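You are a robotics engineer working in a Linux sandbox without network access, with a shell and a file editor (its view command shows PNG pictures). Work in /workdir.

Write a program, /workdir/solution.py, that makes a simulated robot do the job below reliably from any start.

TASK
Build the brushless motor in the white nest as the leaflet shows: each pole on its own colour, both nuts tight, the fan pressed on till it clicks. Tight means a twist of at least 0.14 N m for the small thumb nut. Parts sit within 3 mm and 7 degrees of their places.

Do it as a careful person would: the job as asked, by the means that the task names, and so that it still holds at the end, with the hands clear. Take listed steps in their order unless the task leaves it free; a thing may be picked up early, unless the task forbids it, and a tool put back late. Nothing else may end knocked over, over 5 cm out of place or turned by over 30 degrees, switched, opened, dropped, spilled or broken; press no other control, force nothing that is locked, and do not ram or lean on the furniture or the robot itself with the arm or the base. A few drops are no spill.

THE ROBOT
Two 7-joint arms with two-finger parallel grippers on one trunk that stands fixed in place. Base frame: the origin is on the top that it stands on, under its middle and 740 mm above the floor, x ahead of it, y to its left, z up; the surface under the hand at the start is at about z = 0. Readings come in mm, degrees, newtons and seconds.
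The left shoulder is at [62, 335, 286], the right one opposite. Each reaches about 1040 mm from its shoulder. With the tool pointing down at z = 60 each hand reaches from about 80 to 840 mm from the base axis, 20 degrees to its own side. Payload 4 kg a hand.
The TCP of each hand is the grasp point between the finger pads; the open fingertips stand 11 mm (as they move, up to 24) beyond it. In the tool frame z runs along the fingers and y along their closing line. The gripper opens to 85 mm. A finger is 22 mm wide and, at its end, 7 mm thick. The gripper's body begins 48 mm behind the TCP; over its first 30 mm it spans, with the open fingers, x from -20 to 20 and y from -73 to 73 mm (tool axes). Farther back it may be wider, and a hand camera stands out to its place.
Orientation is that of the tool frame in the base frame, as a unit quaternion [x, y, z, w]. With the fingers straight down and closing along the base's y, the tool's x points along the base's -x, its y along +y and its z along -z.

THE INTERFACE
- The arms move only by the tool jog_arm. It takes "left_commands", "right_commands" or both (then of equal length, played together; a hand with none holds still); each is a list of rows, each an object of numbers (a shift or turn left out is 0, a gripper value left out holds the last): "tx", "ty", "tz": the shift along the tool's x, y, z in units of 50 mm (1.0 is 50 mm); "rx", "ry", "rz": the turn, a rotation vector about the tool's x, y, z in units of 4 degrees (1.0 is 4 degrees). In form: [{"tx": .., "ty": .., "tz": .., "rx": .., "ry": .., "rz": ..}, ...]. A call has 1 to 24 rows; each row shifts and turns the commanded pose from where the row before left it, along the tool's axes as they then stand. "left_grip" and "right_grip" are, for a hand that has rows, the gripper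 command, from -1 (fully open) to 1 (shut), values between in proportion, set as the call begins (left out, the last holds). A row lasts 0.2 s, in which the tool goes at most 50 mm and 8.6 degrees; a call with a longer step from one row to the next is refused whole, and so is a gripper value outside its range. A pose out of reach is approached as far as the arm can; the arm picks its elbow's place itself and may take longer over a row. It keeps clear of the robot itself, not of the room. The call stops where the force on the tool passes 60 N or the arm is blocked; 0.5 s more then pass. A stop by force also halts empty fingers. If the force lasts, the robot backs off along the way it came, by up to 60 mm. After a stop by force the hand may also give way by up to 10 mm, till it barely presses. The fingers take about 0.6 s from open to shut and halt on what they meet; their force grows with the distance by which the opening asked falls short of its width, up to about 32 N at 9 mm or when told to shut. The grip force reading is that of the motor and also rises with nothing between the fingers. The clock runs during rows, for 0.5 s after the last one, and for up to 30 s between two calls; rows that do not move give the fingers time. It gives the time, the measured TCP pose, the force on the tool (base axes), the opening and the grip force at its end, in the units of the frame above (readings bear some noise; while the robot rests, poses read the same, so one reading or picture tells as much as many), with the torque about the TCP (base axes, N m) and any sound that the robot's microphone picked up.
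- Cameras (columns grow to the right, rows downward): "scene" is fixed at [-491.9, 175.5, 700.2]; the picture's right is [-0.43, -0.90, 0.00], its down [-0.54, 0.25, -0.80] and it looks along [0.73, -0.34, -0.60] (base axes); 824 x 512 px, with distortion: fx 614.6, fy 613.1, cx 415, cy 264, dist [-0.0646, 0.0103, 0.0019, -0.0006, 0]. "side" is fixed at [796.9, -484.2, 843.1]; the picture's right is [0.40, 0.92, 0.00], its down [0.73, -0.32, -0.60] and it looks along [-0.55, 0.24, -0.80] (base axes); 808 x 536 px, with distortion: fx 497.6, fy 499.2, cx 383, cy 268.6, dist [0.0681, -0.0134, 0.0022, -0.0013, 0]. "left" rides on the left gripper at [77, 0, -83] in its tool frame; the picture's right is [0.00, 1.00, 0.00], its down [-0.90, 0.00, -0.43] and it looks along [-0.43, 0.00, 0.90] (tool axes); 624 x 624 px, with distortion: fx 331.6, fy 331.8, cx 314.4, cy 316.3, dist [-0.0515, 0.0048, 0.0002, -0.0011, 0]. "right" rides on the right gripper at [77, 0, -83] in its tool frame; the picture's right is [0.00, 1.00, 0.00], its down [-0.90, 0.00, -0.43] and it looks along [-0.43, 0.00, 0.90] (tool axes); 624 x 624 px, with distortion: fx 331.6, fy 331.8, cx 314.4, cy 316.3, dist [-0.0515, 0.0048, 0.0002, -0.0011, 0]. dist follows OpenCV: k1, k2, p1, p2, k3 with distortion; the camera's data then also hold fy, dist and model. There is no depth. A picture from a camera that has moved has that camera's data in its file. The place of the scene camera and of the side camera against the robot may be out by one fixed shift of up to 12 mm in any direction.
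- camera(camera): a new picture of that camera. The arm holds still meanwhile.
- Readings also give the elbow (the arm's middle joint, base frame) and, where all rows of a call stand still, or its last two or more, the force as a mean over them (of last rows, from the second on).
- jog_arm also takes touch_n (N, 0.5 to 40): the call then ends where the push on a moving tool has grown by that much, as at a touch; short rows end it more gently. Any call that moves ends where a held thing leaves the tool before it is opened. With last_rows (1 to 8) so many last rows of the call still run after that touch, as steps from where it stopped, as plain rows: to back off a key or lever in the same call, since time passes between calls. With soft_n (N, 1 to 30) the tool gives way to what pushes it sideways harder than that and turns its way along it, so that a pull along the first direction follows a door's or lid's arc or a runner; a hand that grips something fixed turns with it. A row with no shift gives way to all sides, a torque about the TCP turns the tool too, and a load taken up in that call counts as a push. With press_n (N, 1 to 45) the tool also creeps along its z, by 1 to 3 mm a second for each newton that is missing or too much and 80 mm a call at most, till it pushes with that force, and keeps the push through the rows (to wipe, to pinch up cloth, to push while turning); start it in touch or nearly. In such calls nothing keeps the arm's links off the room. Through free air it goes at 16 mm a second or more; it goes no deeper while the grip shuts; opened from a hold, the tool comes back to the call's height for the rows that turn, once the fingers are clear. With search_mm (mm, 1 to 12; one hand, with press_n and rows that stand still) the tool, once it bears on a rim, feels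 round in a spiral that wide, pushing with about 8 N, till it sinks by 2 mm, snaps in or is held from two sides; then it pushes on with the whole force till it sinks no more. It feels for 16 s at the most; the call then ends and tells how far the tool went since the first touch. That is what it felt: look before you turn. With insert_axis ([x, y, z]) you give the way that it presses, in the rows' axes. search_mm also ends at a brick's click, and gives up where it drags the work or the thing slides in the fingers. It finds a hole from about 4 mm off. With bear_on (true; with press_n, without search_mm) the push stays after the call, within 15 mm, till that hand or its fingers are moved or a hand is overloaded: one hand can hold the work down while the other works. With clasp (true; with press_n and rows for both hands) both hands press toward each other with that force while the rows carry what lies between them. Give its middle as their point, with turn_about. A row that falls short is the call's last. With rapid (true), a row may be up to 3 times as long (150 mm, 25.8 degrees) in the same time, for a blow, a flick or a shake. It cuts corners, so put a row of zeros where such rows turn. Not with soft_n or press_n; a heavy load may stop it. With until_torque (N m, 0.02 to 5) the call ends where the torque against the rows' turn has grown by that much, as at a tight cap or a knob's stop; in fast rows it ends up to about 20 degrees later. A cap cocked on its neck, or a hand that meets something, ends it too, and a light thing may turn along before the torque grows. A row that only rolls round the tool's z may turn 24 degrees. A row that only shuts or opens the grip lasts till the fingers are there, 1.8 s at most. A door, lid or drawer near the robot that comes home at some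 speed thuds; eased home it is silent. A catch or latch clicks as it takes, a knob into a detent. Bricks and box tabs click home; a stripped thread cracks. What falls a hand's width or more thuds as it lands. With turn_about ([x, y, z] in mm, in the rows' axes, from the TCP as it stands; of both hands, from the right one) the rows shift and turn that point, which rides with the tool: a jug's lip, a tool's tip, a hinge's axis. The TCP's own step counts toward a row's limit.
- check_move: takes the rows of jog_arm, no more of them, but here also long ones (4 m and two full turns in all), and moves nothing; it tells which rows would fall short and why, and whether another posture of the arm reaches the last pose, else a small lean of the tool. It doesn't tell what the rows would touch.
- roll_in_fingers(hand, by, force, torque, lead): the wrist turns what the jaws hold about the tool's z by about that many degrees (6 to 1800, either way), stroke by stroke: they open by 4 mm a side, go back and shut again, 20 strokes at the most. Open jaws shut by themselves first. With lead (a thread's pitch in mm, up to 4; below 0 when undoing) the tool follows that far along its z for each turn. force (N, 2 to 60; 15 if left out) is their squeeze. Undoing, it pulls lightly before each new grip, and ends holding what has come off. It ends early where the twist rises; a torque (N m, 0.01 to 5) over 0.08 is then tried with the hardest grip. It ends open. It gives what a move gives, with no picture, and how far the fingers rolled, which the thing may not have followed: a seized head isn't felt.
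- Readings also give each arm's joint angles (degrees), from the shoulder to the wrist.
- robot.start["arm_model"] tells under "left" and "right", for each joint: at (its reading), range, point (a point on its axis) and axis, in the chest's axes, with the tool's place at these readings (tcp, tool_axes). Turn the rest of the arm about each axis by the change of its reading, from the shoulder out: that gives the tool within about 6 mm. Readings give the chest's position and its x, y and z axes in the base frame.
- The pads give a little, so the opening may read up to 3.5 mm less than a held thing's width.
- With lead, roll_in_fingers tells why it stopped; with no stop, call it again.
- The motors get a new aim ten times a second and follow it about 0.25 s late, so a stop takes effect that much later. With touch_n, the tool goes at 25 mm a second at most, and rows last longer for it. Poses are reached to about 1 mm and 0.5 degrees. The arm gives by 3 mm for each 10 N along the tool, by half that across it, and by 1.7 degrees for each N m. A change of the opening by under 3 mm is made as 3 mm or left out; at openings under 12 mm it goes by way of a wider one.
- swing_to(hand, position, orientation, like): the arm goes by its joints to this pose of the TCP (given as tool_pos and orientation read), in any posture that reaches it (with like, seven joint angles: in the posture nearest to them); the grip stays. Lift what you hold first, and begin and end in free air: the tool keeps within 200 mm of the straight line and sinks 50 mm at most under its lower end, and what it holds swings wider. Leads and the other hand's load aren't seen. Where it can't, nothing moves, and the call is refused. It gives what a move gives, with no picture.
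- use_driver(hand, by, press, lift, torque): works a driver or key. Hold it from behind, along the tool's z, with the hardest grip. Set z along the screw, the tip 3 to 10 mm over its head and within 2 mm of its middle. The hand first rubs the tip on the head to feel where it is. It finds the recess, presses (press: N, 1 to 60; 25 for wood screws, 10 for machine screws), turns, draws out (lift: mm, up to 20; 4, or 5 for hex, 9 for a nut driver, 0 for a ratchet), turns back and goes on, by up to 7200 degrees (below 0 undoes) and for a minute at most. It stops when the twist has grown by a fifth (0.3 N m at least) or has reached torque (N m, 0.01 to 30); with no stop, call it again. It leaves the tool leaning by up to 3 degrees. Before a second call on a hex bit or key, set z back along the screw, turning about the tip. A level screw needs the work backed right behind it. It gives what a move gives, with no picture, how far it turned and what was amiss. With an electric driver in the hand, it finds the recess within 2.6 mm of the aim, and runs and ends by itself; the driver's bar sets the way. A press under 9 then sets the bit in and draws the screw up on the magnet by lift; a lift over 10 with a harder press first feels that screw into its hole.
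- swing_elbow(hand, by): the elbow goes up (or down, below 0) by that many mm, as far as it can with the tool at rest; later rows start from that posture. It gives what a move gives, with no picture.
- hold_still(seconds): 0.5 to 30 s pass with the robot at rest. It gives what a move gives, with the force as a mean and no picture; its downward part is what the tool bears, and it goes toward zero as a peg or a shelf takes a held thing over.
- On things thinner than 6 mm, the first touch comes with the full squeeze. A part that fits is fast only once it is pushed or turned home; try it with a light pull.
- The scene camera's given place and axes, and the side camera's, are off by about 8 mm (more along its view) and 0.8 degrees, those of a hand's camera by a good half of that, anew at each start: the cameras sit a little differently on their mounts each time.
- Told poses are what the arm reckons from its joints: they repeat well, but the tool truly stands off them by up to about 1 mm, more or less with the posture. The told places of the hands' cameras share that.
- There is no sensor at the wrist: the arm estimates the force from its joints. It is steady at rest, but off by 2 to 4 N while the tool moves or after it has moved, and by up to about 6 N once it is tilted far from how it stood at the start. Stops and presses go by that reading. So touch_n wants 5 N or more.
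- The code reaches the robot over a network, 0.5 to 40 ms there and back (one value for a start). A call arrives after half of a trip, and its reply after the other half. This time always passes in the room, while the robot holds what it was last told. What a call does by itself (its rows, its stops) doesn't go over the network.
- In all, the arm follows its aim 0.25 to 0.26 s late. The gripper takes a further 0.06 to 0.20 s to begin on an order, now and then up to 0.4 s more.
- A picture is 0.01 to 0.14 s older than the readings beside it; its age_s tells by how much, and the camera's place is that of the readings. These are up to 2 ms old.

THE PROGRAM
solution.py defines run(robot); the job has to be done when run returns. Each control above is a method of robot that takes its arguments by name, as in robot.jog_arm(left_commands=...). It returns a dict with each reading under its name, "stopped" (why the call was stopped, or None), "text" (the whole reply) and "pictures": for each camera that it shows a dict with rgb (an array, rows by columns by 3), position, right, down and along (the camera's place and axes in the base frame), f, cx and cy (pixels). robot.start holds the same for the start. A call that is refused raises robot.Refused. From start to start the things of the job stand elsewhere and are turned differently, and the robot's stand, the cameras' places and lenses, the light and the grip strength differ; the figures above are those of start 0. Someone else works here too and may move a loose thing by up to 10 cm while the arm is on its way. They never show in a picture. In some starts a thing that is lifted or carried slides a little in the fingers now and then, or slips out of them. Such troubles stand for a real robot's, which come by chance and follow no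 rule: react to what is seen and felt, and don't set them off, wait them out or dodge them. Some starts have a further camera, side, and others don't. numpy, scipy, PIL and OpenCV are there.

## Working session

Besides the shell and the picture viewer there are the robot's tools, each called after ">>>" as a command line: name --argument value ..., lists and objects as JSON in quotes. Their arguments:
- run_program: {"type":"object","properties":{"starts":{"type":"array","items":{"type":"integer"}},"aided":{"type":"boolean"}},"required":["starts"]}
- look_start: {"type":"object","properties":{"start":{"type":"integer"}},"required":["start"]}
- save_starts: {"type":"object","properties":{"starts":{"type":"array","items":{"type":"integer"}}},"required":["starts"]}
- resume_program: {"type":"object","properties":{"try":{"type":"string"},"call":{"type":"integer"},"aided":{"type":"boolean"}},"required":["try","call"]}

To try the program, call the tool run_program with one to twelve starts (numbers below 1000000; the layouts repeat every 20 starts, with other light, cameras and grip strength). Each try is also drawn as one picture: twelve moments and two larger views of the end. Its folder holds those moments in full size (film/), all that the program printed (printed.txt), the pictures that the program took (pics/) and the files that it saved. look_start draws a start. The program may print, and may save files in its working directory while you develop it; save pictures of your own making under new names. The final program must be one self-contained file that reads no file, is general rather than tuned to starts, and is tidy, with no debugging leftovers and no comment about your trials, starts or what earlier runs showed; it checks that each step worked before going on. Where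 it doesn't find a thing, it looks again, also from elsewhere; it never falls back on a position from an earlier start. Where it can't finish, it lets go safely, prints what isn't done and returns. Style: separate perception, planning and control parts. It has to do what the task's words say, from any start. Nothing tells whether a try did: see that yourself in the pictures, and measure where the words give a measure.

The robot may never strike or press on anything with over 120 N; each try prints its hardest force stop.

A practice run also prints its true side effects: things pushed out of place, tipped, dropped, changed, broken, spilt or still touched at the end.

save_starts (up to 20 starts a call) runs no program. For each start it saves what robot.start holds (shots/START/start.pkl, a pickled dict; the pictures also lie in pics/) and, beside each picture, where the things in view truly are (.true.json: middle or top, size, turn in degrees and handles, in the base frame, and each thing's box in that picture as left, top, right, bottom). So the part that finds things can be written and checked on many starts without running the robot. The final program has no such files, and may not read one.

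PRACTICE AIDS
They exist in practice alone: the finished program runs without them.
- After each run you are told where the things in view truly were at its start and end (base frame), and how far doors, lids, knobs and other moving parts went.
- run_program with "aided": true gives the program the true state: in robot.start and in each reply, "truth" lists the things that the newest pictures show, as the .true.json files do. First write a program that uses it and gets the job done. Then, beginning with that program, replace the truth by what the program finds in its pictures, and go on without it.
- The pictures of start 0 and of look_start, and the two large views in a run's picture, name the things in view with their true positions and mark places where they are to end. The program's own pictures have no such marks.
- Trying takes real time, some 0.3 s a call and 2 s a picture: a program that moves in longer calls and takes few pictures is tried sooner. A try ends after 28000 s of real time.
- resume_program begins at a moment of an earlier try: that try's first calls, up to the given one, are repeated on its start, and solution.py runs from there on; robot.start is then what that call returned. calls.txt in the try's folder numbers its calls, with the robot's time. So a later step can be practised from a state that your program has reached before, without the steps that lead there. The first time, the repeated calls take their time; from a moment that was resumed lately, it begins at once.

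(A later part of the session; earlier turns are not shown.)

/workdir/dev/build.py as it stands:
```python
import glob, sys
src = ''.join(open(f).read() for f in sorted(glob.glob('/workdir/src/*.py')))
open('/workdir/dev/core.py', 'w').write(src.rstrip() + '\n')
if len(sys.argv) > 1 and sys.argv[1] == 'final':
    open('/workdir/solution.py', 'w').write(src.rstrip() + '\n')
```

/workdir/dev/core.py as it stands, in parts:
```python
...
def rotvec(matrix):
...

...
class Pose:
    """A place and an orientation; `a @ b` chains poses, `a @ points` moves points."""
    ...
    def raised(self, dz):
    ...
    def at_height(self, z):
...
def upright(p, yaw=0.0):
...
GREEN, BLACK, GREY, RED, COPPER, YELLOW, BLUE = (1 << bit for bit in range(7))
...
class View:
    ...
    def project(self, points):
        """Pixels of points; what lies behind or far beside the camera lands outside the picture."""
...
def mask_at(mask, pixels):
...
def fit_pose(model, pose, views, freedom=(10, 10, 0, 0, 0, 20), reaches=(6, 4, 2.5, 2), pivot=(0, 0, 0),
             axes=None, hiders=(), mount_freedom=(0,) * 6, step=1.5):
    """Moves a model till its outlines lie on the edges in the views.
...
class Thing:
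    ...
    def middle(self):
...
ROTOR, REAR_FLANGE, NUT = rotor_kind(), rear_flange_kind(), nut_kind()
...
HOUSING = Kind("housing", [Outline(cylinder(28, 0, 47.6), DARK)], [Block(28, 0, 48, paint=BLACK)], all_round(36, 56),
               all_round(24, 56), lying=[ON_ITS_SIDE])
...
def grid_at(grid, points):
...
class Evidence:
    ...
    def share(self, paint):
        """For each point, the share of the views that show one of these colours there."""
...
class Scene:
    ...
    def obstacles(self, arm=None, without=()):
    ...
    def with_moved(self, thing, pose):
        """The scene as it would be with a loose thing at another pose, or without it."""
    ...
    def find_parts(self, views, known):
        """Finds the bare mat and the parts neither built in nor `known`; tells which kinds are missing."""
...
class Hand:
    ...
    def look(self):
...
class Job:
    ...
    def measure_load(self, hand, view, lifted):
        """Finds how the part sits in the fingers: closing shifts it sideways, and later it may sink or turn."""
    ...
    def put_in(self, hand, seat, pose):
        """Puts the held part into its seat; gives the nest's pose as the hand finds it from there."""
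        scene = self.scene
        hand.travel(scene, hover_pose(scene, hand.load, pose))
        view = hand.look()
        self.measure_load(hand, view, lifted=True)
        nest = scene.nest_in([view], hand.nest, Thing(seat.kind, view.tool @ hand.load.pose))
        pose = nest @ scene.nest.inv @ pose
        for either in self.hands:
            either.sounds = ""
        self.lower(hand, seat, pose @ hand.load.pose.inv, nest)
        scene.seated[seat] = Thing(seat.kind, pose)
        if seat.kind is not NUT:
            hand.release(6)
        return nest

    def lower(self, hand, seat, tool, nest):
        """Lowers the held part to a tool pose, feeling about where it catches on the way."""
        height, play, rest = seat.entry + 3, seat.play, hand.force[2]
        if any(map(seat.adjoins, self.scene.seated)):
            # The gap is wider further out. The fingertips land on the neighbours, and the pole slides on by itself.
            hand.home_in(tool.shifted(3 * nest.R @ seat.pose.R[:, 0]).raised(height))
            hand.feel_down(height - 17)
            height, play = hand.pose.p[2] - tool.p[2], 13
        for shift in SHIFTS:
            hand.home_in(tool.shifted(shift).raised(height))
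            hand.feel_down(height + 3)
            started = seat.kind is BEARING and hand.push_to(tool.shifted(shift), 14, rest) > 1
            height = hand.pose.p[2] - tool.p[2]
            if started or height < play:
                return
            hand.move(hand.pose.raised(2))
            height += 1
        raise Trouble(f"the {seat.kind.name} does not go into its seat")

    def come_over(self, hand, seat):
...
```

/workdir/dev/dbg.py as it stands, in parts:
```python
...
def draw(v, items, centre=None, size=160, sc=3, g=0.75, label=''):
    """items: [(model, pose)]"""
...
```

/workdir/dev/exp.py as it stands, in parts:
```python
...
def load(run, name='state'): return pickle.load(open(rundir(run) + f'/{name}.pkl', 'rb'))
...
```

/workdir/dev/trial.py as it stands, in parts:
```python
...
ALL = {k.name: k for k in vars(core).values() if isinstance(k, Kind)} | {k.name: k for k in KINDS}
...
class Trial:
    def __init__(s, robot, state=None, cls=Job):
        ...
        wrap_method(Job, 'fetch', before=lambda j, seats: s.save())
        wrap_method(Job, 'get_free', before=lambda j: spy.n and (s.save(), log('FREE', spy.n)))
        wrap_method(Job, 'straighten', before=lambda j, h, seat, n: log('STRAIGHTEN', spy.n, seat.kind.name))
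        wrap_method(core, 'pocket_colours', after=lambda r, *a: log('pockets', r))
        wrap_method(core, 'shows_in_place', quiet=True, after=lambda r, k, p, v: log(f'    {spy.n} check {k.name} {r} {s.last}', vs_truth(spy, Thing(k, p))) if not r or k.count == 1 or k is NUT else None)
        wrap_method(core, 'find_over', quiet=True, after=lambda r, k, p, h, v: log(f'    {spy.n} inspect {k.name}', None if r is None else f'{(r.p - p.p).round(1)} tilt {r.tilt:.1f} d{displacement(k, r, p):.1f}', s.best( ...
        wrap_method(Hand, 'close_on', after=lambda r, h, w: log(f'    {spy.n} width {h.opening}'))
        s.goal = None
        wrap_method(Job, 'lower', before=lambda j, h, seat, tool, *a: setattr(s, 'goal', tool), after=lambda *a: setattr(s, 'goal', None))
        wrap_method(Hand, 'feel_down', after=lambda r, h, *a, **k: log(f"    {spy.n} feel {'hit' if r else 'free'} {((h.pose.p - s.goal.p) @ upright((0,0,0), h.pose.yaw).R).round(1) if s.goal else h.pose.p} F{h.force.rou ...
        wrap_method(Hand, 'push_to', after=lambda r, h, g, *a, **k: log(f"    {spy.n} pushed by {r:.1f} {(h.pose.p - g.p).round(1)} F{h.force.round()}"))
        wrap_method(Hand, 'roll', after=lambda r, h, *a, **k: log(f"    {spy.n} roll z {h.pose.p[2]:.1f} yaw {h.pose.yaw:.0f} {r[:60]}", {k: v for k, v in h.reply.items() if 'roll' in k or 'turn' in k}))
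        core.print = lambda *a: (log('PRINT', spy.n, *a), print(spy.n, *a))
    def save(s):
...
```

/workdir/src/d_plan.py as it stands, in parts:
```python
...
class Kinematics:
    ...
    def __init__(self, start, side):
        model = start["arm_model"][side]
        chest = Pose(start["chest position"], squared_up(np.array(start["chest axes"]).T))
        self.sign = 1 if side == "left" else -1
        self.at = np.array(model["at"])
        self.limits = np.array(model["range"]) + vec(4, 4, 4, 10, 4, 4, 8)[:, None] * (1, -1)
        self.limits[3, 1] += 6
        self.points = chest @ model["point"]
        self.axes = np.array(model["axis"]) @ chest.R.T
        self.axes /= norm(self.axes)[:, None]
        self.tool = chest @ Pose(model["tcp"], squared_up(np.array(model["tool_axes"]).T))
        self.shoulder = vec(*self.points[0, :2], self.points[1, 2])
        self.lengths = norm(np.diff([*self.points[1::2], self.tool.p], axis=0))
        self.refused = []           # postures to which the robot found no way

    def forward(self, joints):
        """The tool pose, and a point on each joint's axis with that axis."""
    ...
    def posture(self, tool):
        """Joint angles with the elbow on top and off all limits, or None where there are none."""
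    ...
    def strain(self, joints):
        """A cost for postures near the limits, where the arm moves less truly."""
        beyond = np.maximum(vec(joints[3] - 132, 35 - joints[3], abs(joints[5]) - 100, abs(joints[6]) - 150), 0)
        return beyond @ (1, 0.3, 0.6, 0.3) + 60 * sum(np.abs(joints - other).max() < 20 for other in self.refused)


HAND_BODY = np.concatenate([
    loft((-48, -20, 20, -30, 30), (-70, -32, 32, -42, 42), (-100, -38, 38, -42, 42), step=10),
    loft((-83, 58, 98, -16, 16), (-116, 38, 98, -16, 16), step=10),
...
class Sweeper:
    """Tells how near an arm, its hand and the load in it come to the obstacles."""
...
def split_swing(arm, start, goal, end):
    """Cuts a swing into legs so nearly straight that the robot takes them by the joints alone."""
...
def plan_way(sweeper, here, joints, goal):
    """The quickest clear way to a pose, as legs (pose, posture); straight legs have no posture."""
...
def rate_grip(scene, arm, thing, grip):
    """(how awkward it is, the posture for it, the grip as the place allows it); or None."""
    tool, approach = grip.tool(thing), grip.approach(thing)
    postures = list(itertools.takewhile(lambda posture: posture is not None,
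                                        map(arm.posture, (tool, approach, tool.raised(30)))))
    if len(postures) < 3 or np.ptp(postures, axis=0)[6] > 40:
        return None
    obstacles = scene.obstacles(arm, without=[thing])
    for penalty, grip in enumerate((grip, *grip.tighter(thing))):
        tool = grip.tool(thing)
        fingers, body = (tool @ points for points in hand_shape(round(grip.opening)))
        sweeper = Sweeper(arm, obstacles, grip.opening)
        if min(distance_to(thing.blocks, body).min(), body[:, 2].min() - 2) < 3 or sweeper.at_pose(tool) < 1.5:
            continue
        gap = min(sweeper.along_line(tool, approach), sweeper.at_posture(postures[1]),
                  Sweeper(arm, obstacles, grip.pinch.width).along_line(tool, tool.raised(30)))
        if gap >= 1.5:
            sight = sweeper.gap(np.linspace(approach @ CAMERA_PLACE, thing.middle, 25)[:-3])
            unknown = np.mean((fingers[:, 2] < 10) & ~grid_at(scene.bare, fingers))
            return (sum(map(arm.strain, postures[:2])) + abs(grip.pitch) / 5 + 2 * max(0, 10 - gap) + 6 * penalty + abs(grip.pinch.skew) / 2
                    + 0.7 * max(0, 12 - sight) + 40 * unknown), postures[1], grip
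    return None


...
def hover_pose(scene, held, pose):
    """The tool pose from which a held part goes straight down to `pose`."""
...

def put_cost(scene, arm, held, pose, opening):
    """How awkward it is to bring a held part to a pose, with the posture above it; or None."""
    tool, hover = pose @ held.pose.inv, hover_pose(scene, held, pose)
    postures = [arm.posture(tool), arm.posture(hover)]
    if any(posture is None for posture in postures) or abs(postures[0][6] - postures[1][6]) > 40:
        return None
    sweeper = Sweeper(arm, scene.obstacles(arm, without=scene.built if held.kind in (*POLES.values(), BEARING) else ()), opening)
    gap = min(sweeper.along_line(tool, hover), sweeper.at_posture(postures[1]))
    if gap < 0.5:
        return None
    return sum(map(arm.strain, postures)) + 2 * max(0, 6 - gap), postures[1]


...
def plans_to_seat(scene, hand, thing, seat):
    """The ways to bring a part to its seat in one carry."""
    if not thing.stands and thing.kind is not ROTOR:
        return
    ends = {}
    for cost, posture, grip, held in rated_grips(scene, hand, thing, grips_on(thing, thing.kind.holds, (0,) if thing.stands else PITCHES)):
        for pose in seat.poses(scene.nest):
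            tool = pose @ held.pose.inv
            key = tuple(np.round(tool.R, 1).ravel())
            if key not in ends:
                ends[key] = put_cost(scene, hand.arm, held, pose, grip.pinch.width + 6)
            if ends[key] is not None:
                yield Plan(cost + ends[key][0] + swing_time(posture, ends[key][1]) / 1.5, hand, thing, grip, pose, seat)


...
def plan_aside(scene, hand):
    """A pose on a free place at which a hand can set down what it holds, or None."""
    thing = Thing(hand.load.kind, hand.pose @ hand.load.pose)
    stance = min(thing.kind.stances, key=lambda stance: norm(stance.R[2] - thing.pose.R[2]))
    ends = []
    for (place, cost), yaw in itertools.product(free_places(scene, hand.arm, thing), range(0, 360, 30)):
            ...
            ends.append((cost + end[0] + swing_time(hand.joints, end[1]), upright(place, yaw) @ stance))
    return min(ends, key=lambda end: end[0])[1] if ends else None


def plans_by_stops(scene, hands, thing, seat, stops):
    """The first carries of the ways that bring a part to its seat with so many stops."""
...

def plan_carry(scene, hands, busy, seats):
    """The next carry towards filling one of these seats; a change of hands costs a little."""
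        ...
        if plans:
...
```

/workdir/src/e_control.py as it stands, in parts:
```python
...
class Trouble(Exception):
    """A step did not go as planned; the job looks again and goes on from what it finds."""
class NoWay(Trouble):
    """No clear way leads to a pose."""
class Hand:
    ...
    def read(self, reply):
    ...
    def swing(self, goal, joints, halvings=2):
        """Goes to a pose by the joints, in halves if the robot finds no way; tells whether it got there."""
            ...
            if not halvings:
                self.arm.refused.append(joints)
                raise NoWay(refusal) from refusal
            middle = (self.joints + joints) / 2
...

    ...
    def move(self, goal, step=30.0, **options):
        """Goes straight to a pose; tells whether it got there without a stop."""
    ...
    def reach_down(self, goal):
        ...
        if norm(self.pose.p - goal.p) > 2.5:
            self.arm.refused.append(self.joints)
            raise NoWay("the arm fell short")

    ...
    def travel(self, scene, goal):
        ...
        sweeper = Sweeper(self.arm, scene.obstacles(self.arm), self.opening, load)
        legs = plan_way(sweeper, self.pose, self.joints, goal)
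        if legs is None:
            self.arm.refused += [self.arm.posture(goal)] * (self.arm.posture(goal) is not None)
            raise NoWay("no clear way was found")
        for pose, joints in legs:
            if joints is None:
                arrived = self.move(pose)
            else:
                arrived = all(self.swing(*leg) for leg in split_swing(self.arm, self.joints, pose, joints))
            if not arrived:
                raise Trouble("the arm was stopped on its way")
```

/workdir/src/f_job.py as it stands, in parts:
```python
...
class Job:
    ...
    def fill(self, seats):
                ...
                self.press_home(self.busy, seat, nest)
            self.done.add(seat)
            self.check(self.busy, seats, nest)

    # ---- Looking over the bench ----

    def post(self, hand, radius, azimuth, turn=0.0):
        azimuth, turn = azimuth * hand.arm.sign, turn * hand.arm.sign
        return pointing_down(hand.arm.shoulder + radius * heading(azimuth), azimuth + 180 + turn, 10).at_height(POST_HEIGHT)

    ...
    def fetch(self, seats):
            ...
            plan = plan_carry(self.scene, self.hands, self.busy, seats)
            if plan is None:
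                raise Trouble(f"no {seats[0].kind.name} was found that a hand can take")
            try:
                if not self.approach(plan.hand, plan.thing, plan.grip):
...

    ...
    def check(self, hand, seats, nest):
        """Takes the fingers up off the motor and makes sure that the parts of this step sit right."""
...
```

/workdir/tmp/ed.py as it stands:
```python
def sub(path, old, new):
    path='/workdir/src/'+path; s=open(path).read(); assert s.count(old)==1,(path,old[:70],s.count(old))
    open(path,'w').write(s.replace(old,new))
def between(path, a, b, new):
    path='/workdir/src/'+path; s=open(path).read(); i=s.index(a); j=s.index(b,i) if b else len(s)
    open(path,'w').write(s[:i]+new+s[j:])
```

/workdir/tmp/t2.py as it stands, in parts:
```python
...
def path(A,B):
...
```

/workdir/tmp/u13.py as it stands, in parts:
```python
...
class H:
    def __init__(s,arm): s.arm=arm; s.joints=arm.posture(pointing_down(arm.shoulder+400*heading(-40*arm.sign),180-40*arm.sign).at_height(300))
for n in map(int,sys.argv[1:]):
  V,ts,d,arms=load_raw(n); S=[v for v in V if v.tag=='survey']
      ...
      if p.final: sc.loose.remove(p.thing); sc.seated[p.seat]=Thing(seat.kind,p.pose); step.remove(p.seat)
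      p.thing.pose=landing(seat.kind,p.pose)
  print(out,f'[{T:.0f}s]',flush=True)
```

```bash
cd /workdir; sed -n 27,68p runs/034_start113/log.txt | cut -c1-170; sed -n 85,115p runs/034_start113/log.txt | cut -c1-170; awk '$1>=206 && $1<=222' runs/034_start113/moves.txt | cut -c1-150
```

```text
--- 136 t286 red pole r [296. -52.   6.] -> stop [ 90. 180.   0.] tilt 0 pitch -30 w24/40 c41
    140 look red pole: [-1.6  4.5  0.1] 10deg s0.89 l128 truth-est [ 1.6 -1.6 -0.1] dyaw 0 tilt 90
--- 140 t300 red pole r [295. -50.   6.] -> stop [ 90. 180.   0.] tilt 0 pitch -30 w24/40 c39
    143 look red pole: [-0.3  0.5  0. ] 0deg s0.90 l129 truth-est [ 1.9 -2.  -0.2] dyaw 0 tilt 90
    149 width 25.2
    150 measure_load red pole: [ 0.8 -0.1  0. ] 1.1deg s0.90 l156
PRINT 151 Trouble: no clear way was found
FREE 151
    156 measure_load red pole: [-0.  0.  0.] -0.1deg s0.96 l153
    160 feel hit [103.6 179.6  26.6] F[-1.  2.  0.]
    171 inspect red pole None s0.24 truth-est [-98.6 112.7 -52.1] dyaw 158 tilt 90
    171 inspect yellow pole [1.4 0.5 0.4] tilt 0.4 d1.6 s1.00 truth-est [ 1.9  0.2 -0.1] dyaw -1 tilt 0
    171 inspect blue pole None s0.15 truth-est [20.3 32.6 -0.1] dyaw -179 tilt 0
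    171 inspect red pole None s0.28 truth-est [-117.7  145.6  -52.1] dyaw -22 tilt 90
    171 inspect yellow pole None s0.32 truth-est [-36.1   0.1  -0.1] dyaw 179 tilt 0
    171 inspect blue pole [ 0.1 -0.1  0. ] tilt 0.7 d0.7 s1.00 truth-est [ 1.4 -0.3 -0.1] dyaw 1 tilt 0
parts 206 missing ['housing'] lying [('red pole', array([ 91., 179.,   6.]))]
--- 206 t422 red pole r [ 91. 179.   6.] -> stop [-30. 160.   0.] tilt 0 pitch -20 w24/40 c24
    214 look red pole: [-0.4  2.7  0.1] 6deg s0.90 l126 truth-est [ 0.6 -0.6 -0.4] dyaw 0 tilt 90
    220 width 10.0
PRINT 220 Trouble: the fingers did not close on the red pole
FREE 220
    230 inspect red pole None s0.31 truth-est [-84.7  29.7 -52. ] dyaw -7 tilt 90
    230 inspect yellow pole [1.4 0.3 0.2] tilt 0.3 d1.5 s1.00 truth-est [ 1.8  0.1 -0. ] dyaw -1 tilt 0
    230 inspect blue pole None s0.15 truth-est [20.2 32.6 -0. ] dyaw -179 tilt 0
    230 inspect red pole None s0.28 truth-est [-103.8   62.5  -52. ] dyaw 173 tilt 90
    230 inspect yellow pole None s0.30 truth-est [-36.2   0.   -0. ] dyaw 179 tilt 0
    230 inspect blue pole [-0.4  0.3  0.1] tilt 1.8 d0.8 s1.00 truth-est [ 1.3 -0.4 -0. ] dyaw 1 tilt 0
parts 267 missing [] lying [('red pole', array([104.,  96.,   6.]))]
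--- 267 t567 red pole l [  24. -260.   18.] -> stop [ -50. -200.    0.] tilt 0 pitch -20 w12/28 c37
    271 look red pole: [-0.5  1.7 -0. ] 3deg s0.74 l154 truth-est [ 1.2 -1.4 -0.4] dyaw -1 tilt 0
    277 width 12.0
    278 measure_load red pole: [-0.1 -0.2 -0. ] -0.8deg s0.57 l124
    290 measure_load red pole: [ 0.  0. -0.] -0.6deg s0.55 l123
    294 feel hit [ -44.9 -197.4   39.9] F[-3. -0.  2.]
--- 297 t623 red pole l [ -50. -200.   18.] pitch 0 w12/28 c3
    300 look red pole: [-0.7 -0.6  0. ] 1deg s0.86 l116 truth-est [ 0.7 -0.4 -0. ] dyaw -0 tilt 0
    306 width 12.0
    307 measure_load red pole: [ 0.1 -0.3 -0. ] 0.0deg s0.95 l60
    311 measure_load red pole: [0.  0.  0.2] 0.1deg s1.00 l60
    311 nest_in nest: [-0.1  0.1 -0.1] -0.1deg s0.97 l104
    315 feel hit [ 0.1 -0.2  0.3] F[-1. -1.  3.]
--- 374 t717 red pole r [104.  96.   6.] -> stop [-30. 160.   0.] tilt 0 pitch -20 w24/40 c41
    382 look red pole: [ 0.8 -2.4 -0. ] 3deg s0.72 l171 truth-est [ 0.3  1.2 -0.2] dyaw 0 tilt 90
    388 width 23.2
    389 measure_load red pole: [-0.   0.1 -0. ] -0.2deg s0.32 l180
PRINT 390 Trouble: no clear way was found
FREE 390
    394 measure_load red pole: [ 0.  -0.  -1.8] 0.9deg s0.24 l178
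    398 feel hit [133.6 199.9  29.1] F[-1.  1.  2.]
    409 inspect red pole None s0.21 truth-est [ 20.3 -32.2  -0.1] dyaw 180 tilt 0
    409 inspect yellow pole [0.8 0.6 0.2] tilt 0.8 d1.0 s1.00 truth-est [ 1.8  0.3 -0.1] dyaw -0 tilt 0
    409 inspect blue pole [1.6 0.2 0.8] tilt 1.3 d1.4 s1.00 truth-est [ 2.3  0.7 -0.1] dyaw -1 tilt 0
    409 inspect red pole [0.9 0.3 0.6] tilt 0.8 d1.0 s1.00 truth-est [ 1.3  0.7 -0.1] dyaw -0 tilt 0
    409 inspect yellow pole [-1.   0.4  0.5] tilt 1.1 d0.9 s0.99 truth-est [ 0.8  0.3 -0.1] dyaw -1 tilt 0
    409 inspect blue pole [-0.4  0.2  0.5] tilt 1.6 d1.0 s0.98 truth-est [ 1.3 -0.2 -0.1] dyaw -0 tilt 0
parts 445 missing ['housing'] lying [('red pole', array([131., 203.,   6.]))]
--- 445 t857 red pole r [131. 203.   6.] -> stop [ 30. 180.   0.] tilt 0 pitch -20 w24/40 c26
    453 look red pole: [-0.3  1.3 -0. ] 4deg s0.75 l168 truth-est [ 0.9 -0.8  0.1] dyaw 0 tilt 90
    459 width 22.0
    460 measure_load red pole: [2.  0.2 0. ] -2.1deg s0.26 l164
    468 measure_load red pole: [ 0.   0.  -1.4] -2.0deg s0.18 l176
    472 feel hit [ 41.7 161.   22.4] F[1. 2. 0.]
--- 475 t921 red pole r [ 30. 180.  18.] pitch 0 w12/28 c4
    483 look red pole: [-0.5 -1.   0. ] 25deg s1.00 l123 truth-est [ 0.5 -0.  -0. ] dyaw -1 tilt 0
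--- 483 t944 red pole r [ 30. 179.  18.] pitch 0 w12/28 c10
    486 look red pole: [-0.1 -0.3 -0. ] 0deg s1.00 l120 truth-est [ 0.6  0.3 -0. ] dyaw -1 tilt 0
    492 width 12.0
    493 measure_load red pole: [ 0.4  0.4 -0. ] 0.2deg s0.98 l63
    497 measure_load red pole: [0. 0. 0.] -0.0deg s0.98 l63
    497 nest_in nest: [ 0.1 -0.3 -0. ] -0.1deg s1.00 l90
    501 feel free [-0.1  3.4 16.8] F[ 0. -0.  0.]
    505 feel hit [-0.3  0.3 10.1] F[-0.  1.  1.]
207 swing l  at [350.5 424.7 271.8] F [-0.4 -1.4  1.3] w 0.0 t 445.2  
208 swing l  at [ 12.  605.7 339.7] F [0.1 0.5 0.5] w 0.0 t 450.1  
209 jog_a r {'right_grip': 0.06} at [  11.3 -605.7  339.5] F [-0.1  0.   1.2] w 40.0 t 451.2  
210 swing r  at [ 354.3 -552.4  301.2] F [-0.8 -0.6  0.2] w 40.0 t 455.1  
211 swing r  at [ 473.  -148.2  229.8] F [-1.4  1.2  0.8] w 40.0 t 458.3  
212 swing r  at [116.1 181.5 129.8] F [-1.4  1.   1.1] w 40.0 t 461.5  
213 jog_a r  at [116.7 181.5  70.4] F [-0.7  0.2  1.9] w 40.0 t 462.6  
215 jog_a r  at [117.1 179.8  70.7] F [ 0.1 -0.1  0.8] w 40.0 t 463.5  
216 jog_a r {'touch_n': 8} at [100.2 179.9  28.3] F [-1.1  1.7  1.4] w 40.0 t 465.8  
217 jog_a r  at [100.5 179.9  28.8] F [-1.1  1.6  1.5] w 40.0 t 466.5  
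218 jog_a r  at [100.5 180.   27.8] F [0.  2.  0.8] w 40.0 t 467.2  
219 jog_a r  at [100.5 180.3  26. ] F [-1.2  2.   0.1] w 40.0 t 467.9  
220 jog_a r {'right_grip': 0.76} at [100.8 179.7  26.8] F [-1.4 -0.2  3.4] w 10.0 t 469.0  
221 jog_a r  at [100.8 179.7  26.8] F [-1.4 -0.2  3.5] w 10.0 t 469.9  
222 jog_a r {'right_grip': 0.62} at [100.9 180.2  26.7] F [-1.1  1.   3.8] w 16.0 t 470.8  
```

```bash
cd /workdir; cat tmp/v1.py; cat dev/dbg.py
```

```text
import sys; sys.path.insert(0,'/workdir/dev')
from trial import *
run=sys.argv[1]; who=sys.argv[2]
d=pickle.load(open(f'/workdir/runs/{run}/shots.pkl','rb'))
S={v.n:v for v in d['shots']}
ims=[]
for f in d['fits']:
    if f['who']==who:
        v=S[f['n']]
        ims.append(draw(v,[(ALL[f['name']].model,f['pose'])],size=200,sc=1.6,label=f"{f['n']} {f['name']} {f['score']:.2f} l{f['length']:.0f}"))
save(ims[:20],5)
from core import *
import pickle, glob, os
np.set_printoptions(precision=2, suppress=True, linewidth=200)
def log(*a):
    with open('log.txt', 'a') as f: print(*a, file=f)
def fmt(P): return f"{P.p} yaw {wrap(P.yaw):.1f} tilt {min(P.tilt,180-P.tilt):.2f}"
def draw(v, items, centre=None, size=160, sc=3, g=0.75, label=''):
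    """items: [(model, pose)]"""
    c = items[0][1] @ [0, 0, 10] if centre is None else np.array(centre, float)
    u = np.round(v.project(c) - size // 2).astype(int)
    im = cv2.warpAffine(v.rgb, np.array([[sc, 0, -sc * u[0]], [0, sc, -sc * u[1]]], float), (int(size * sc),) * 2, flags=cv2.INTER_CUBIC)
    im = (255 * (im / 255.) ** g).astype(np.uint8)
    for model, pose in items:
        for o in model:
            P, n = o.samples(v, pose, 2.0); px = v.project(pose @ P); ok = mask_at(v.clear, px)
            for p in (px[ok] - u) * sc: cv2.circle(im, tuple(np.round(p * 16).astype(int)), 12, (255, 0, 255), -1, cv2.LINE_AA, 4)
    im = np.ascontiguousarray(im[::-1, ::-1])
    cv2.putText(im, label, (3, 14), 0, 0.5, (255, 255, 0), 1)
    return im
def tile(ims, cols):
    h = max(i.shape[0] for i in ims); w = max(i.shape[1] for i in ims)
    ims = [cv2.copyMakeBorder(i, 0, h - i.shape[0], 0, w - i.shape[1], 0) for i in ims]
    while len(ims) % cols: ims.append(np.zeros_like(ims[0]))
    return np.vstack([np.hstack(ims[i:i + cols]) for i in range(0, len(ims), cols)])
def save(ims, cols, name='/workdir/tmp/a.png'): cv2.imwrite(name, tile(list(ims), min(cols, len(ims)))[..., ::-1])
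def rundir(run): return sorted(glob.glob(f'/workdir/runs/{run}*'))[0]
class Counter:
    """wraps the robot: counts calls"""
    def __init__(s, robot, n=0): s.r, s.n, s.start, s.Refused, s.truth = robot, n, robot.start, robot.Refused, robot.start.get('truth')
    def __getattr__(s, name):
        f = getattr(s.r, name)
        def call(**k):
            s.n += 1
            r = f(**k)
            if r.get('truth'): s.truth = r['truth']
            return r
        return call
    def tr(s, name): return [(t['centre'], t['yaw'], t['tilt']) for t in s.truth if name in t['name']]
def residuals(model, items, reach=2.5):
    """items: [(view, pose, hiders)] -> per outline: n, share found, median offset mm, share within .9px"""
    out = []
    for k, o in enumerate(model):
        offs, n, near = [], 0, 0
        for v, pose, *hid in items:
            P, N, E, c = match_outlines([o], pose, v, reach, hid[0] if hid else (), 1.5); n += c
            if len(P):
                W = pose @ P; e = np.sum((E - v.project(W)) * N, 1); near += np.sum(abs(e) < .9)
                offs += list(e * ((v.camera.inv @ W)[:, 2] / v.lens[0, 0]))
        if n: out.append(f'{k}: n{n} f{len(offs)/n:.2f} ok{near/n:.2f} {np.median(offs) if offs else 0:+.2f}')
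    return ' | '.join(out)
```

```bash
cd /workdir; cat > tmp/x3.py <<'EOF'
import sys; sys.path.insert(0,'/workdir/dev')
from trial import *
d=pickle.load(open(f'/workdir/runs/034_start113/shots.pkl','rb'))
S={v.n:v for v in d['shots']}
ims=[]
for n in (143,150,214,382,389,394,453,460,468):
    fs=[f for f in d['fits'] if f['n']==n]
    f=max(fs,key=lambda f:f['score']**2.5*f['length']); v=S[n]
    print(n,f['pose'].R.round(2)[2],round(f['score'],2))
    ims.append(draw(v,[(ALL[f['name']].model,f['pose'])],centre=f['pose']@(0,0,18),size=170,sc=2.4,label=f"{f['n']} {f['score']:.2f} l{f['length']:.0f}"))
save(ims,3)
EOF
python3 tmp/x3.py
```

```text
143 [-1.  0.  0.] 0.9
150 [-1. -0.  0.] 0.9
214 [-1.  0.  0.] 0.9
382 [-1.  0.  0.] 0.72
389 [-1.  0. -0.] 0.32
394 [-1. -0.  0.] 0.24
453 [-1.  0.  0.] 0.75
460 [-1.  0. -0.] 0.26
468 [-0.  0.  1.] 0.18
```

View /workdir/tmp/a.png

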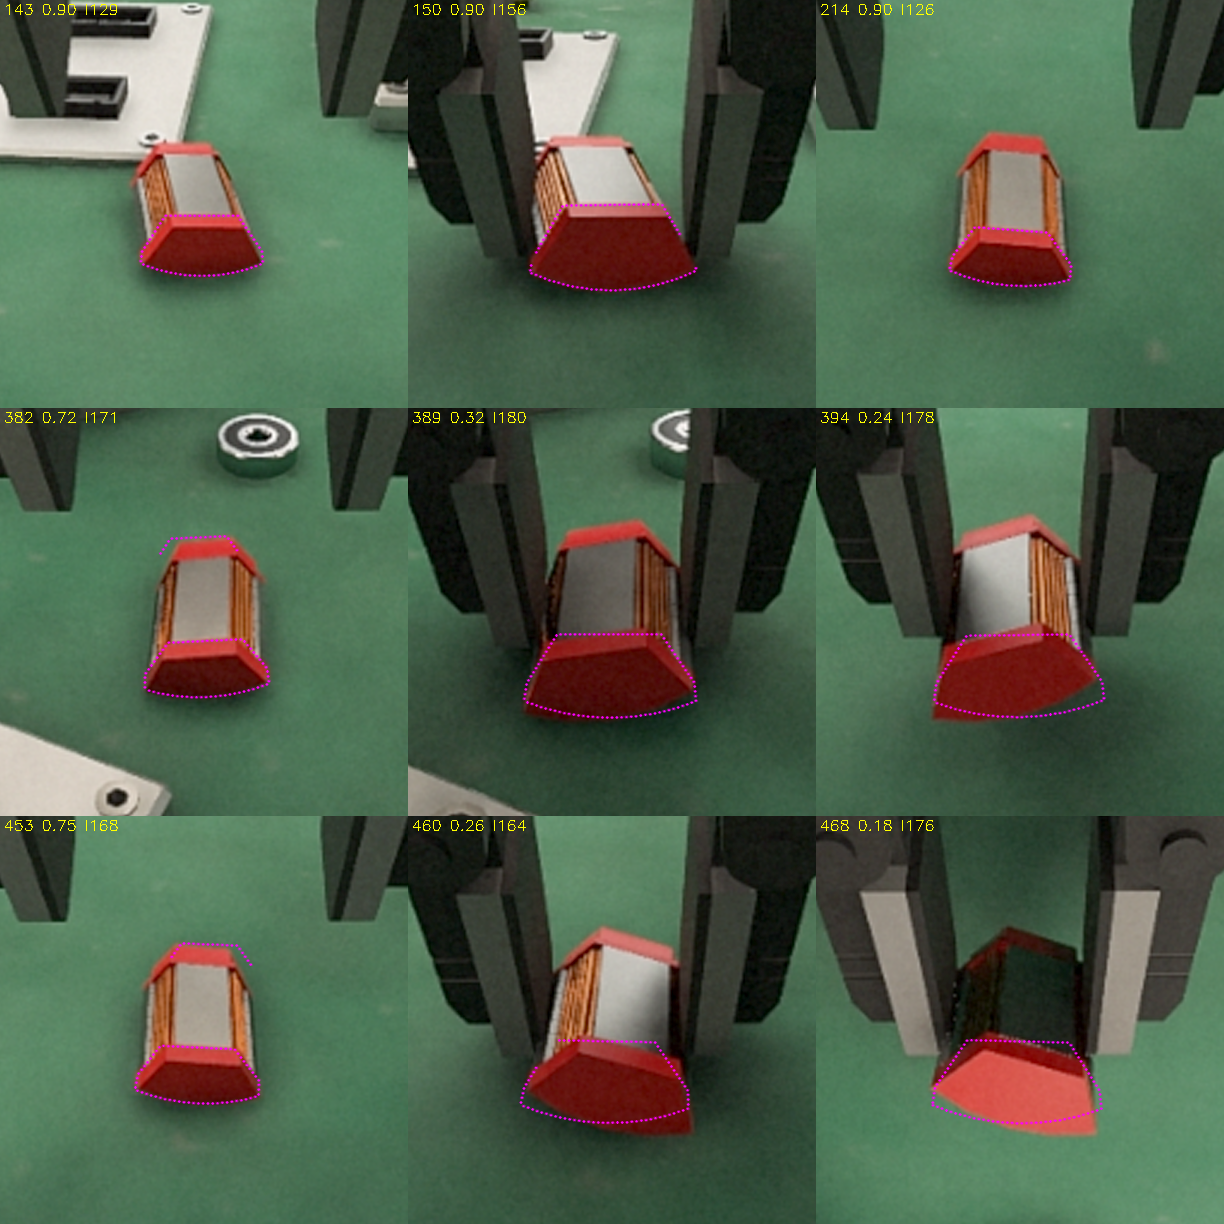

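```bash
cd /workdir; cat > tmp/e2.py <<'EOF'
import sys; sys.path.insert(0,'/workdir/tmp')
from ed import *
sub('d_plan.py','''        self.refused = []           # postures to which the robot found no way
''','''        self.shunned = []           # postures to which no way was found
''')
sub('d_plan.py','''        return beyond @ (1, 0.3, 0.6, 0.3) + 60 * sum(np.abs(joints - other).max() < 20 for other in self.refused)
''','''        return beyond @ (1, 0.3, 0.6, 0.3)

    def can_use(self, joints):
        return joints is not None and all(np.abs(joints - other).max() > 15 for other in self.shunned)
''')
sub('d_plan.py','''    postures = list(itertools.takewhile(lambda posture: posture is not None,
                                        map(arm.posture, (tool, approach, tool.raised(30)))))
''','''    postures = list(itertools.takewhile(arm.can_use, map(arm.posture, (tool, approach, tool.raised(30)))))
''')
sub('d_plan.py','''def put_cost(scene, arm, held, pose, opening):
    """How awkward it is to bring a held part to a pose, with the posture above it; or None."""''','''def put_cost(scene, arm, held, pose, opening, least_gap=8.0):
    """How awkward it is to bring a held part to a pose, with the posture above it; or None."""''')
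sub('d_plan.py','''    if any(posture is None for posture in postures) or abs(postures[0][6] - postures[1][6]) > 40:
''','''    if not all(map(arm.can_use, postures)) or abs(postures[0][6] - postures[1][6]) > 40:
''')
sub('d_plan.py','''    if gap < 0.5:
        return None
    return sum(map(arm.strain, postures)) + 2 * max(0, 6 - gap), postures[1]''','''    if gap < least_gap:
        return None
    return sum(map(arm.strain, postures)) + 2 * max(0, least_gap + 6 - gap), postures[1]''')
sub('d_plan.py','''put_cost(scene, hand.arm, held, pose, grip.pinch.width + 6)''','''put_cost(scene, hand.arm, held, pose, grip.pinch.width + 6, least_gap=0.5)''')
sub('d_plan.py','''    return min(ends, key=lambda end: end[0])[1] if ends else None
''','''    sweeper = Sweeper(hand.arm, scene.obstacles(hand.arm), hand.opening, hand.load.points)
    return next((pose for _, pose in sorted(ends, key=lambda end: end[0])
                 if plan_way(sweeper, hand.pose, hand.joints, hover_pose(scene, hand.load, pose))), None)
''')
between('d_plan.py','def plan_carry(',None,'''def ways_are_clear(scene, plan):
    """Whether the hand can come to the thing and carry it off; if not, the more cramped end is shunned."""
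    hand, arm, grip = plan.hand, plan.hand.arm, plan.grip
    approach, tool = grip.approach(plan.thing), grip.tool(plan.thing)
    if not plan_way(Sweeper(arm, scene.obstacles(arm), grip.opening), hand.pose, hand.joints, approach):
        arm.shunned.append(arm.posture(approach))
        return False
    scene, held = scene.with_moved(plan.thing, None), grip.held(plan.thing, tool)
    sweeper = Sweeper(arm, scene.obstacles(arm), grip.pinch.width, held.points)
    lifted, hover = tool.raised(30), hover_pose(scene, held, plan.pose)
    if not plan_way(sweeper, lifted, arm.posture(lifted), hover):
        arm.shunned.append(min(arm.posture(lifted), arm.posture(hover), key=sweeper.at_posture))
        return False
    return True


def plan_carry(scene, hands, busy, seats):
    """The next carry towards filling one of these seats; a change of hands costs a little."""
    for stops in range(3):
        for _ in range(12):
            plans = [plan for seat in seats for thing in scene.loose if thing.kind is seat.kind
                     for plan in plans_by_stops(scene, hands, thing, seat, stops)]
            if not plans:
                break
            plan = min(plans, key=lambda plan: plan.cost + 8 * (plan.hand is not busy))
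            if ways_are_clear(scene, plan):
                return plan
    return None


''')
sub('e_control.py','''                self.arm.refused.append(joints)
                raise NoWay(refusal) from refusal''','''                raise NoWay(refusal) from refusal''')
sub('e_control.py','''            self.arm.refused.append(self.joints)
            raise NoWay("the arm fell short")''','''            self.arm.shunned.append(self.joints)
            raise NoWay("the arm fell short")''')
between('e_control.py','        legs = plan_way(',None,'''        legs = plan_way(sweeper, self.pose, self.joints, goal)
        try:
            if legs is None:
                raise NoWay("no clear way was found")
            if not all(self.follow(*leg) for leg in legs):
                raise Trouble("the arm was stopped on its way")
        except NoWay:
            self.arm.shunned += filter(self.arm.can_use, [self.arm.posture(goal)])
            raise

    def follow(self, pose, joints):
        """Goes one leg of a way; tells whether it got to its end."""
        if joints is None:
            return self.move(pose)
        return all(self.swing(*part) for part in split_swing(self.arm, self.joints, pose, joints))


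''')
sub('f_job.py','''            if plan is None:
                raise Trouble(f"no {seats[0].kind.name} was found that a hand can take")''','''            if plan is None:
                self.forget_shunned()
                raise Trouble(f"no {seats[0].kind.name} was found that a hand can take")''')
sub('f_job.py','''            self.done.add(seat)
            self.check(self.busy, seats, nest)
''','''            self.done.add(seat)
            self.forget_shunned()
            self.check(self.busy, seats, nest)

    def forget_shunned(self):
        for hand in self.hands:
            hand.arm.shunned = []
''')
s=open('/workdir/tmp/u13.py').read()
s=s.replace(".at_height(300))\n",".at_height(300)); s.pose=arm.forward(s.joints)[0]\n").replace("      p.thing.pose=landing","      sh=sum(len(a.shunned) for a in arms); out+=f' (shun {sh} {seat.kind.name})'*(sh>0)\n      for a in arms: a.shunned=[]\n      p.thing.pose=landing")
open('/workdir/tmp/u13.py','w').write(s)
EOF
python3 tmp/e2.py; python3 dev/build.py; grep -n "refused" src/*.py; (python3 tmp/u13.py $(seq 60 69) > tmp/u13a.txt 2>&1 &) ; (python3 tmp/u13.py $(seq 70 79) > tmp/u13b.txt 2>&1 &); grep -n "rear flange" runs/034_start122/log.txt | head -20
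```

```text
115:--- 444 t715 rear flange l [ 202. -136.    5.] pitch 0 w56/72 c7
116:    452 look rear flange: [1.  0.8 0.6] 0deg s0.95 l550 truth-est [-0.9  0.  -0.7] dyaw -0 tilt 0
118:    459 measure_load rear flange: [ 0.1 -0.1 -0.1] -0.1deg s0.95 l568
119:    463 measure_load rear flange: [ 0.1 -0.  -0.4] 4.6deg s0.76 l567
134:PRINT 528 Trouble: the rear flange does not go into its seat
136:    532 measure_load rear flange: [-0.4 -0.   1. ] 5.4deg s1.00 l567
138:    546 inspect rear flange None s0.21 truth-est [108.7 259.  -88.5] dyaw -0 tilt 0
141:--- 583 t920 rear flange r [410. 260.   5.] pitch 0 w56/72 c7
142:    586 look rear flange: [-1.1 -0.7  0. ] 1deg s1.00 l532 truth-est [0.6 0.1 0.3] dyaw -0 tilt 0
144:    593 measure_load rear flange: [-0.3  0.1 -0.1] -0.1deg s1.00 l550
145:    596 measure_load rear flange: [ 0.1 -0.  -0.2] 0.0deg s0.82 l550
148:    604 check rear flange True [-0.6  0.3 -0.4] -0.1deg s0.65 l532 truth-est [ 0.9  1.3 -0.4] dyaw 0 tilt 0
```

```bash
cd /workdir; cat > tmp/x4.py <<'EOF'
import sys; sys.path.insert(0,'/workdir/dev')
from trial import *
d=pickle.load(open(f'/workdir/runs/034_start122/shots.pkl','rb'))
S={v.n:v for v in d['shots']}
ims=[]
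for n in (459,463,532):
    f=[f for f in d['fits'] if f['n']==n and f['who']=='measure_load'][0]; v=S[n]
    ims.append(draw(v,[(ALL[f['name']].model,f['pose'])],centre=f['pose']@(0,0,9),size=260,sc=1.9,label=f"{f['n']} {f['score']:.2f} l{f['length']:.0f}"))
    axes = upright((0, 0, 0), v.tool.yaw).R
    for fr,re in (((.15,.1,3,0,0,2),(8,6,4,2.5,2)),((.15,.1,3,0,0,6),(12,8,6,4,2.5,2)),((2,.1,3,0,3,6),(12,8,6,4,2.5,2))):
        g=fit_pose(REAR_FLANGE.model,f['start'],[v],fr,re,axes=axes); print(n,fr,(g.pose.p-f['start'].p)@axes,rotvec(g.pose.R@f['start'].R.T)@axes,round(g.score,2))
    print([t for t in v.truth if 'rear' in t['name']][0]['yaw'],f['pose'].yaw,[ (t['tilt'],t['centre']) for t in v.truth if 'rear' in t['name']], f['pose']@(0,0,4.5))
save(ims,3)
EOF
python3 tmp/x4.py; sed -n 115,137p runs/034_start122/log.txt | cut -c1-150
```

```text
459 (0.15, 0.1, 3, 0, 0, 2) [ 0.18 -0.12 -0.23] [-0.   -0.   -0.07] 0.96
459 (0.15, 0.1, 3, 0, 0, 6) [ 0.18 -0.12 -0.23] [-0.   -0.   -0.07] 0.96
459 (2, 0.1, 3, 0, 3, 6) [ 0.07 -0.12 -0.06] [ 0.    0.28 -0.07] 0.98
-26.0 68.15505616241578 [(1, [300.0, 0.0, 90.0]), (0, [202.0, -135.0, 5.0])] [ 202.64 -135.09    5.61]
463 (0.15, 0.1, 3, 0, 0, 2) [ 0.09 -0.01 -0.36] [ 0.   -0.    4.58] 0.76
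463 (0.15, 0.1, 3, 0, 0, 6) [ 0.09 -0.01 -0.36] [ 0.  -0.   4.6] 0.76
463 (2, 0.1, 3, 0, 3, 6) [ 0.13  0.   -0.41] [ 0.07 -0.04  4.58] 0.76
-26.0 -265.41805383852824 [(1, [300.0, 0.0, 90.0]), (0, [299.0, -1.0, 132.0])] [299.1   -0.66 132.65]
532 (0.15, 0.1, 3, 0, 0, 2) [-0.37 -0.01  1.01] [0.   0.   5.39] 1.0
532 (0.15, 0.1, 3, 0, 0, 6) [-0.37 -0.01  1.01] [0.   0.   5.41] 1.0
532 (2, 0.1, 3, 0, 3, 6) [-0.28 -0.03  0.86] [-0.05 -0.34  5.5 ] 1.0
-25.0 -264.5670508401896 [(1, [300.0, 0.0, 90.0]), (1, [409.0, 260.0, 19.0])] [409.45 260.57  20.46]
--- 444 t715 rear flange l [ 202. -136.    5.] pitch 0 w56/72 c7
    452 look rear flange: [1.  0.8 0.6] 0deg s0.95 l550 truth-est [-0.9  0.  -0.7] dyaw -0 tilt 0
    458 width 56.0
    459 measure_load rear flange: [ 0.1 -0.1 -0.1] -0.1deg s0.95 l568
    463 measure_load rear flange: [ 0.1 -0.  -0.4] 4.6deg s0.76 l567
    463 nest_in nest: [ 0.6 -0.1 -0.1] -0.0deg s1.00 l88
    467 feel hit [-0.8 -0.6 15.8] F[-1.  1.  1.]
    472 feel hit [ 0.3  1.2 15.4] F[-0. -0.  0.]
    477 feel hit [ 0.3 -1.2 15.4] F[-0.  1. -0.]
    482 feel hit [-0.7  0.1 15.8] F[-1.  1. -0.]
    487 feel hit [ 0.6 -0.2 15.9] F[-1.  0. -0.]
    492 feel hit [-0.7  1.  15.2] F[-2.  1.  0.]
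    497 feel hit [ 0.7 -1.3 15.8] F[-1.  0.  0.]
    502 feel hit [-0.8 -1.  15.2] F[-0.  2. -1.]
    507 feel hit [ 0.8  0.8 15.8] F[ 1.  1. -0.]
    512 feel hit [-1.7  0.7 15.3] F[0. 1. 0.]
    517 feel hit [ 1.9 -0.3 15.6] F[-1.  1. -1.]
    522 feel hit [ 0.9 -2.  15.3] F[-1.  1. -1.]
    527 feel hit [-0.3  2.  15.2] F[-2.  0. -1.]
PRINT 528 Trouble: the rear flange does not go into its seat
FREE 528
    532 measure_load rear flange: [-0.4 -0.   1. ] 5.4deg s1.00 l567
    536 feel hit [-275.5   62.3  -88.8] F[-1. -0. -1.]
```

View /workdir/tmp/a.png

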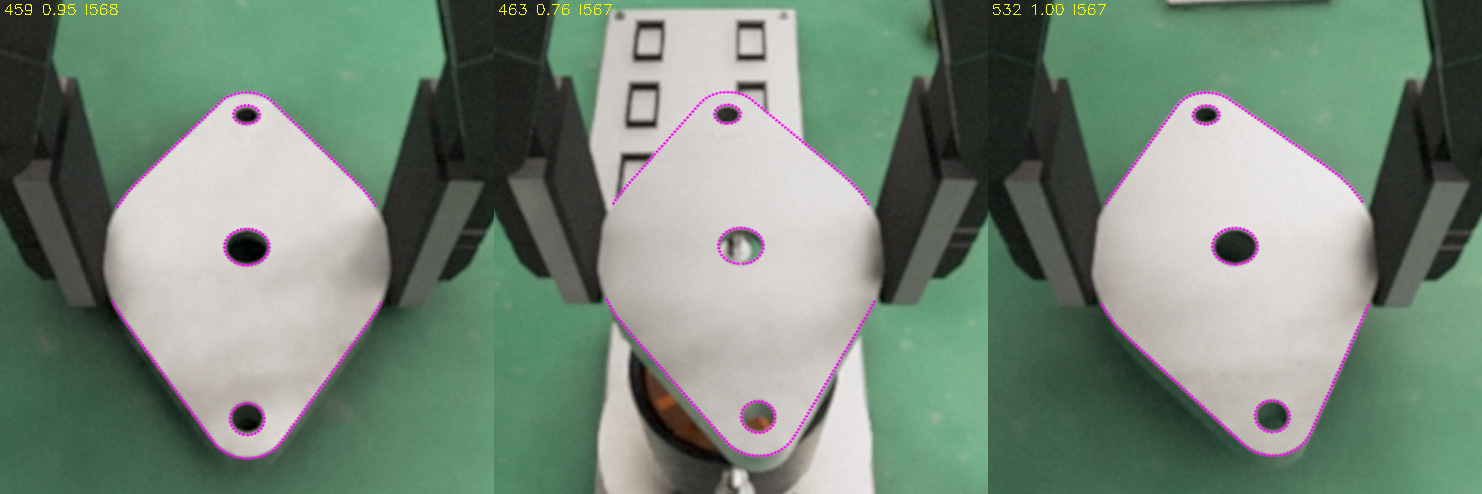

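```bash
cd /workdir; cat > tmp/e3.py <<'EOF'
import sys; sys.path.insert(0,'/workdir/tmp')
from ed import *
sub('f_job.py','''        self.lower(hand, seat, pose @ hand.load.pose.inv, nest)
''','''        self.lower(hand, seat, pose, nest)
''')
sub('f_job.py','''    def lower(self, hand, seat, tool, nest):
        """Lowers the held part to a tool pose, feeling about where it catches on the way."""
        height, play, rest = seat.entry + 3, seat.play, hand.force[2]
''','''    def lower(self, hand, seat, pose, nest):
        """Lowers the held part to a pose, feeling about where it catches on the way."""
        height, play, rest = seat.entry + 3, seat.play, hand.force[2]
        tool = pose @ hand.load.pose.inv
''')
sub('f_job.py','''            hand.move(hand.pose.raised(2))
            height += 1
''','''            hand.move(hand.pose.raised(2))
            self.measure_load(hand, hand.look(), lifted=True)
            tool, height = pose @ hand.load.pose.inv, height + 1
''')
s=open('/workdir/dev/trial.py').read()
s=s.replace("before=lambda j, h, seat, tool, *a: setattr(s, 'goal', tool)","before=lambda j, h, seat, pose, *a: setattr(s, 'goal', pose @ h.load.pose.inv)")
open('/workdir/dev/trial.py','w').write(s)
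EOF
python3 tmp/e3.py
cat > tmp/x5.py <<'EOF'
import sys; sys.path.insert(0,'/workdir/dev')
from trial import *
import core
d=pickle.load(open(f'/workdir/runs/034_start113/shots.pkl','rb'))
j=pickle.load(open('/workdir/runs/034_start113/st/206.pkl','rb'))['job']; sc=j.scene
V=[v for v in d['shots'] if 171<v.n<=206]
print(len(V),sc.leaflet.p,sc.leaflet.yaw,sc.nest.p)
P=Pose((335,292,0)); ims=[]
for v in V:
    if mask_at(v.clear,v.project(P@(0,0,48))):
        ims.append(draw(v,[(HOUSING.model,P)],size=150,sc=2,label=f'{v.n} {v.side}'))
save(ims,4)
mc=core.match_colours
def f(ev,kind,stance,allowed,floor):
    r=mc(ev,kind,stance,allowed,floor)
    if kind is HOUSING: print(round(stance.tilt),[(round(s,2),p.p.round()) for s,p in r], grid_at(allowed,P.p), grid_at(ev.share(BLACK)[12],P.p), grid_at(ev.seen[12],P.p))
    return r
core.match_colours=f
ft=core.fit_thing
def g(t,*a,**k):
    r=ft(t,*a,**k)
    if t.kind is HOUSING: print('fit',r.pose.p.round(),round(r.score,2),r.length)
    return r
core.fit_thing=g
print(sc.find_parts(V,[]))
print([(t.kind.name,t.middle.round()) for t in sc.loose])
EOF
python3 tmp/x5.py
```

```text
16 [426.63   9.96   0.  ] -6.962468753946027 [199.23  49.69   0.  ]
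0 [(np.float64(0.55), array([336., 310.,   0.])), (np.float64(0.5), array([620., 234.,   0.])), (np.float64(0.48), array([620., 596.,   0.])), (np.float64(0.48), array([628., 458.,   0.]))] True 0.971 5
90 [(np.float64(0.63), array([347., 313.,  27.])), (np.float64(0.59), array([593., 691.,  27.])), (np.float64(0.58), array([308., 310.,  27.])), (np.float64(0.57), array([628., 565.,  27.]))] True 0.971 5
fit [336. 299.  -0.] 0.14 660.0
fit [621. 232.   0.] 0.06 385.5
fit [622. 594.   0.] 0.06 327.0
fit [621. 462.  -0.] 0.16 681.0
fit [325. 269.  27.] 0.25 715.5
fit [562. 655.  27.] 0.05 229.5
fit [340. 344.  27.] 0.03 669.0
fit [598. 603.  27.] 0.04 397.5
[<core.Kind object at 0x7f51f26af950>]
[('red pole', array([  25., -260.,   18.])), ('yellow pole', array([138.,   9.,  18.])), ('blue pole', array([  34., -155.,   18.])), ('bearing', array([38., 81.,  3.])), ('rear flange', array([ 354., -296.,    4.])), ('rotor', array([294., 175.,  56.])), ('fan', array([-25., 273.,   7.])), ('thumb nut', array([ 109., -103.,    7.])), ('thumb nut', array([ 129., -172.,    7.])), ('red pole', array([ 91., 179.,   6.])), ('connection ring', array([242., 261.,   7.]))]
```

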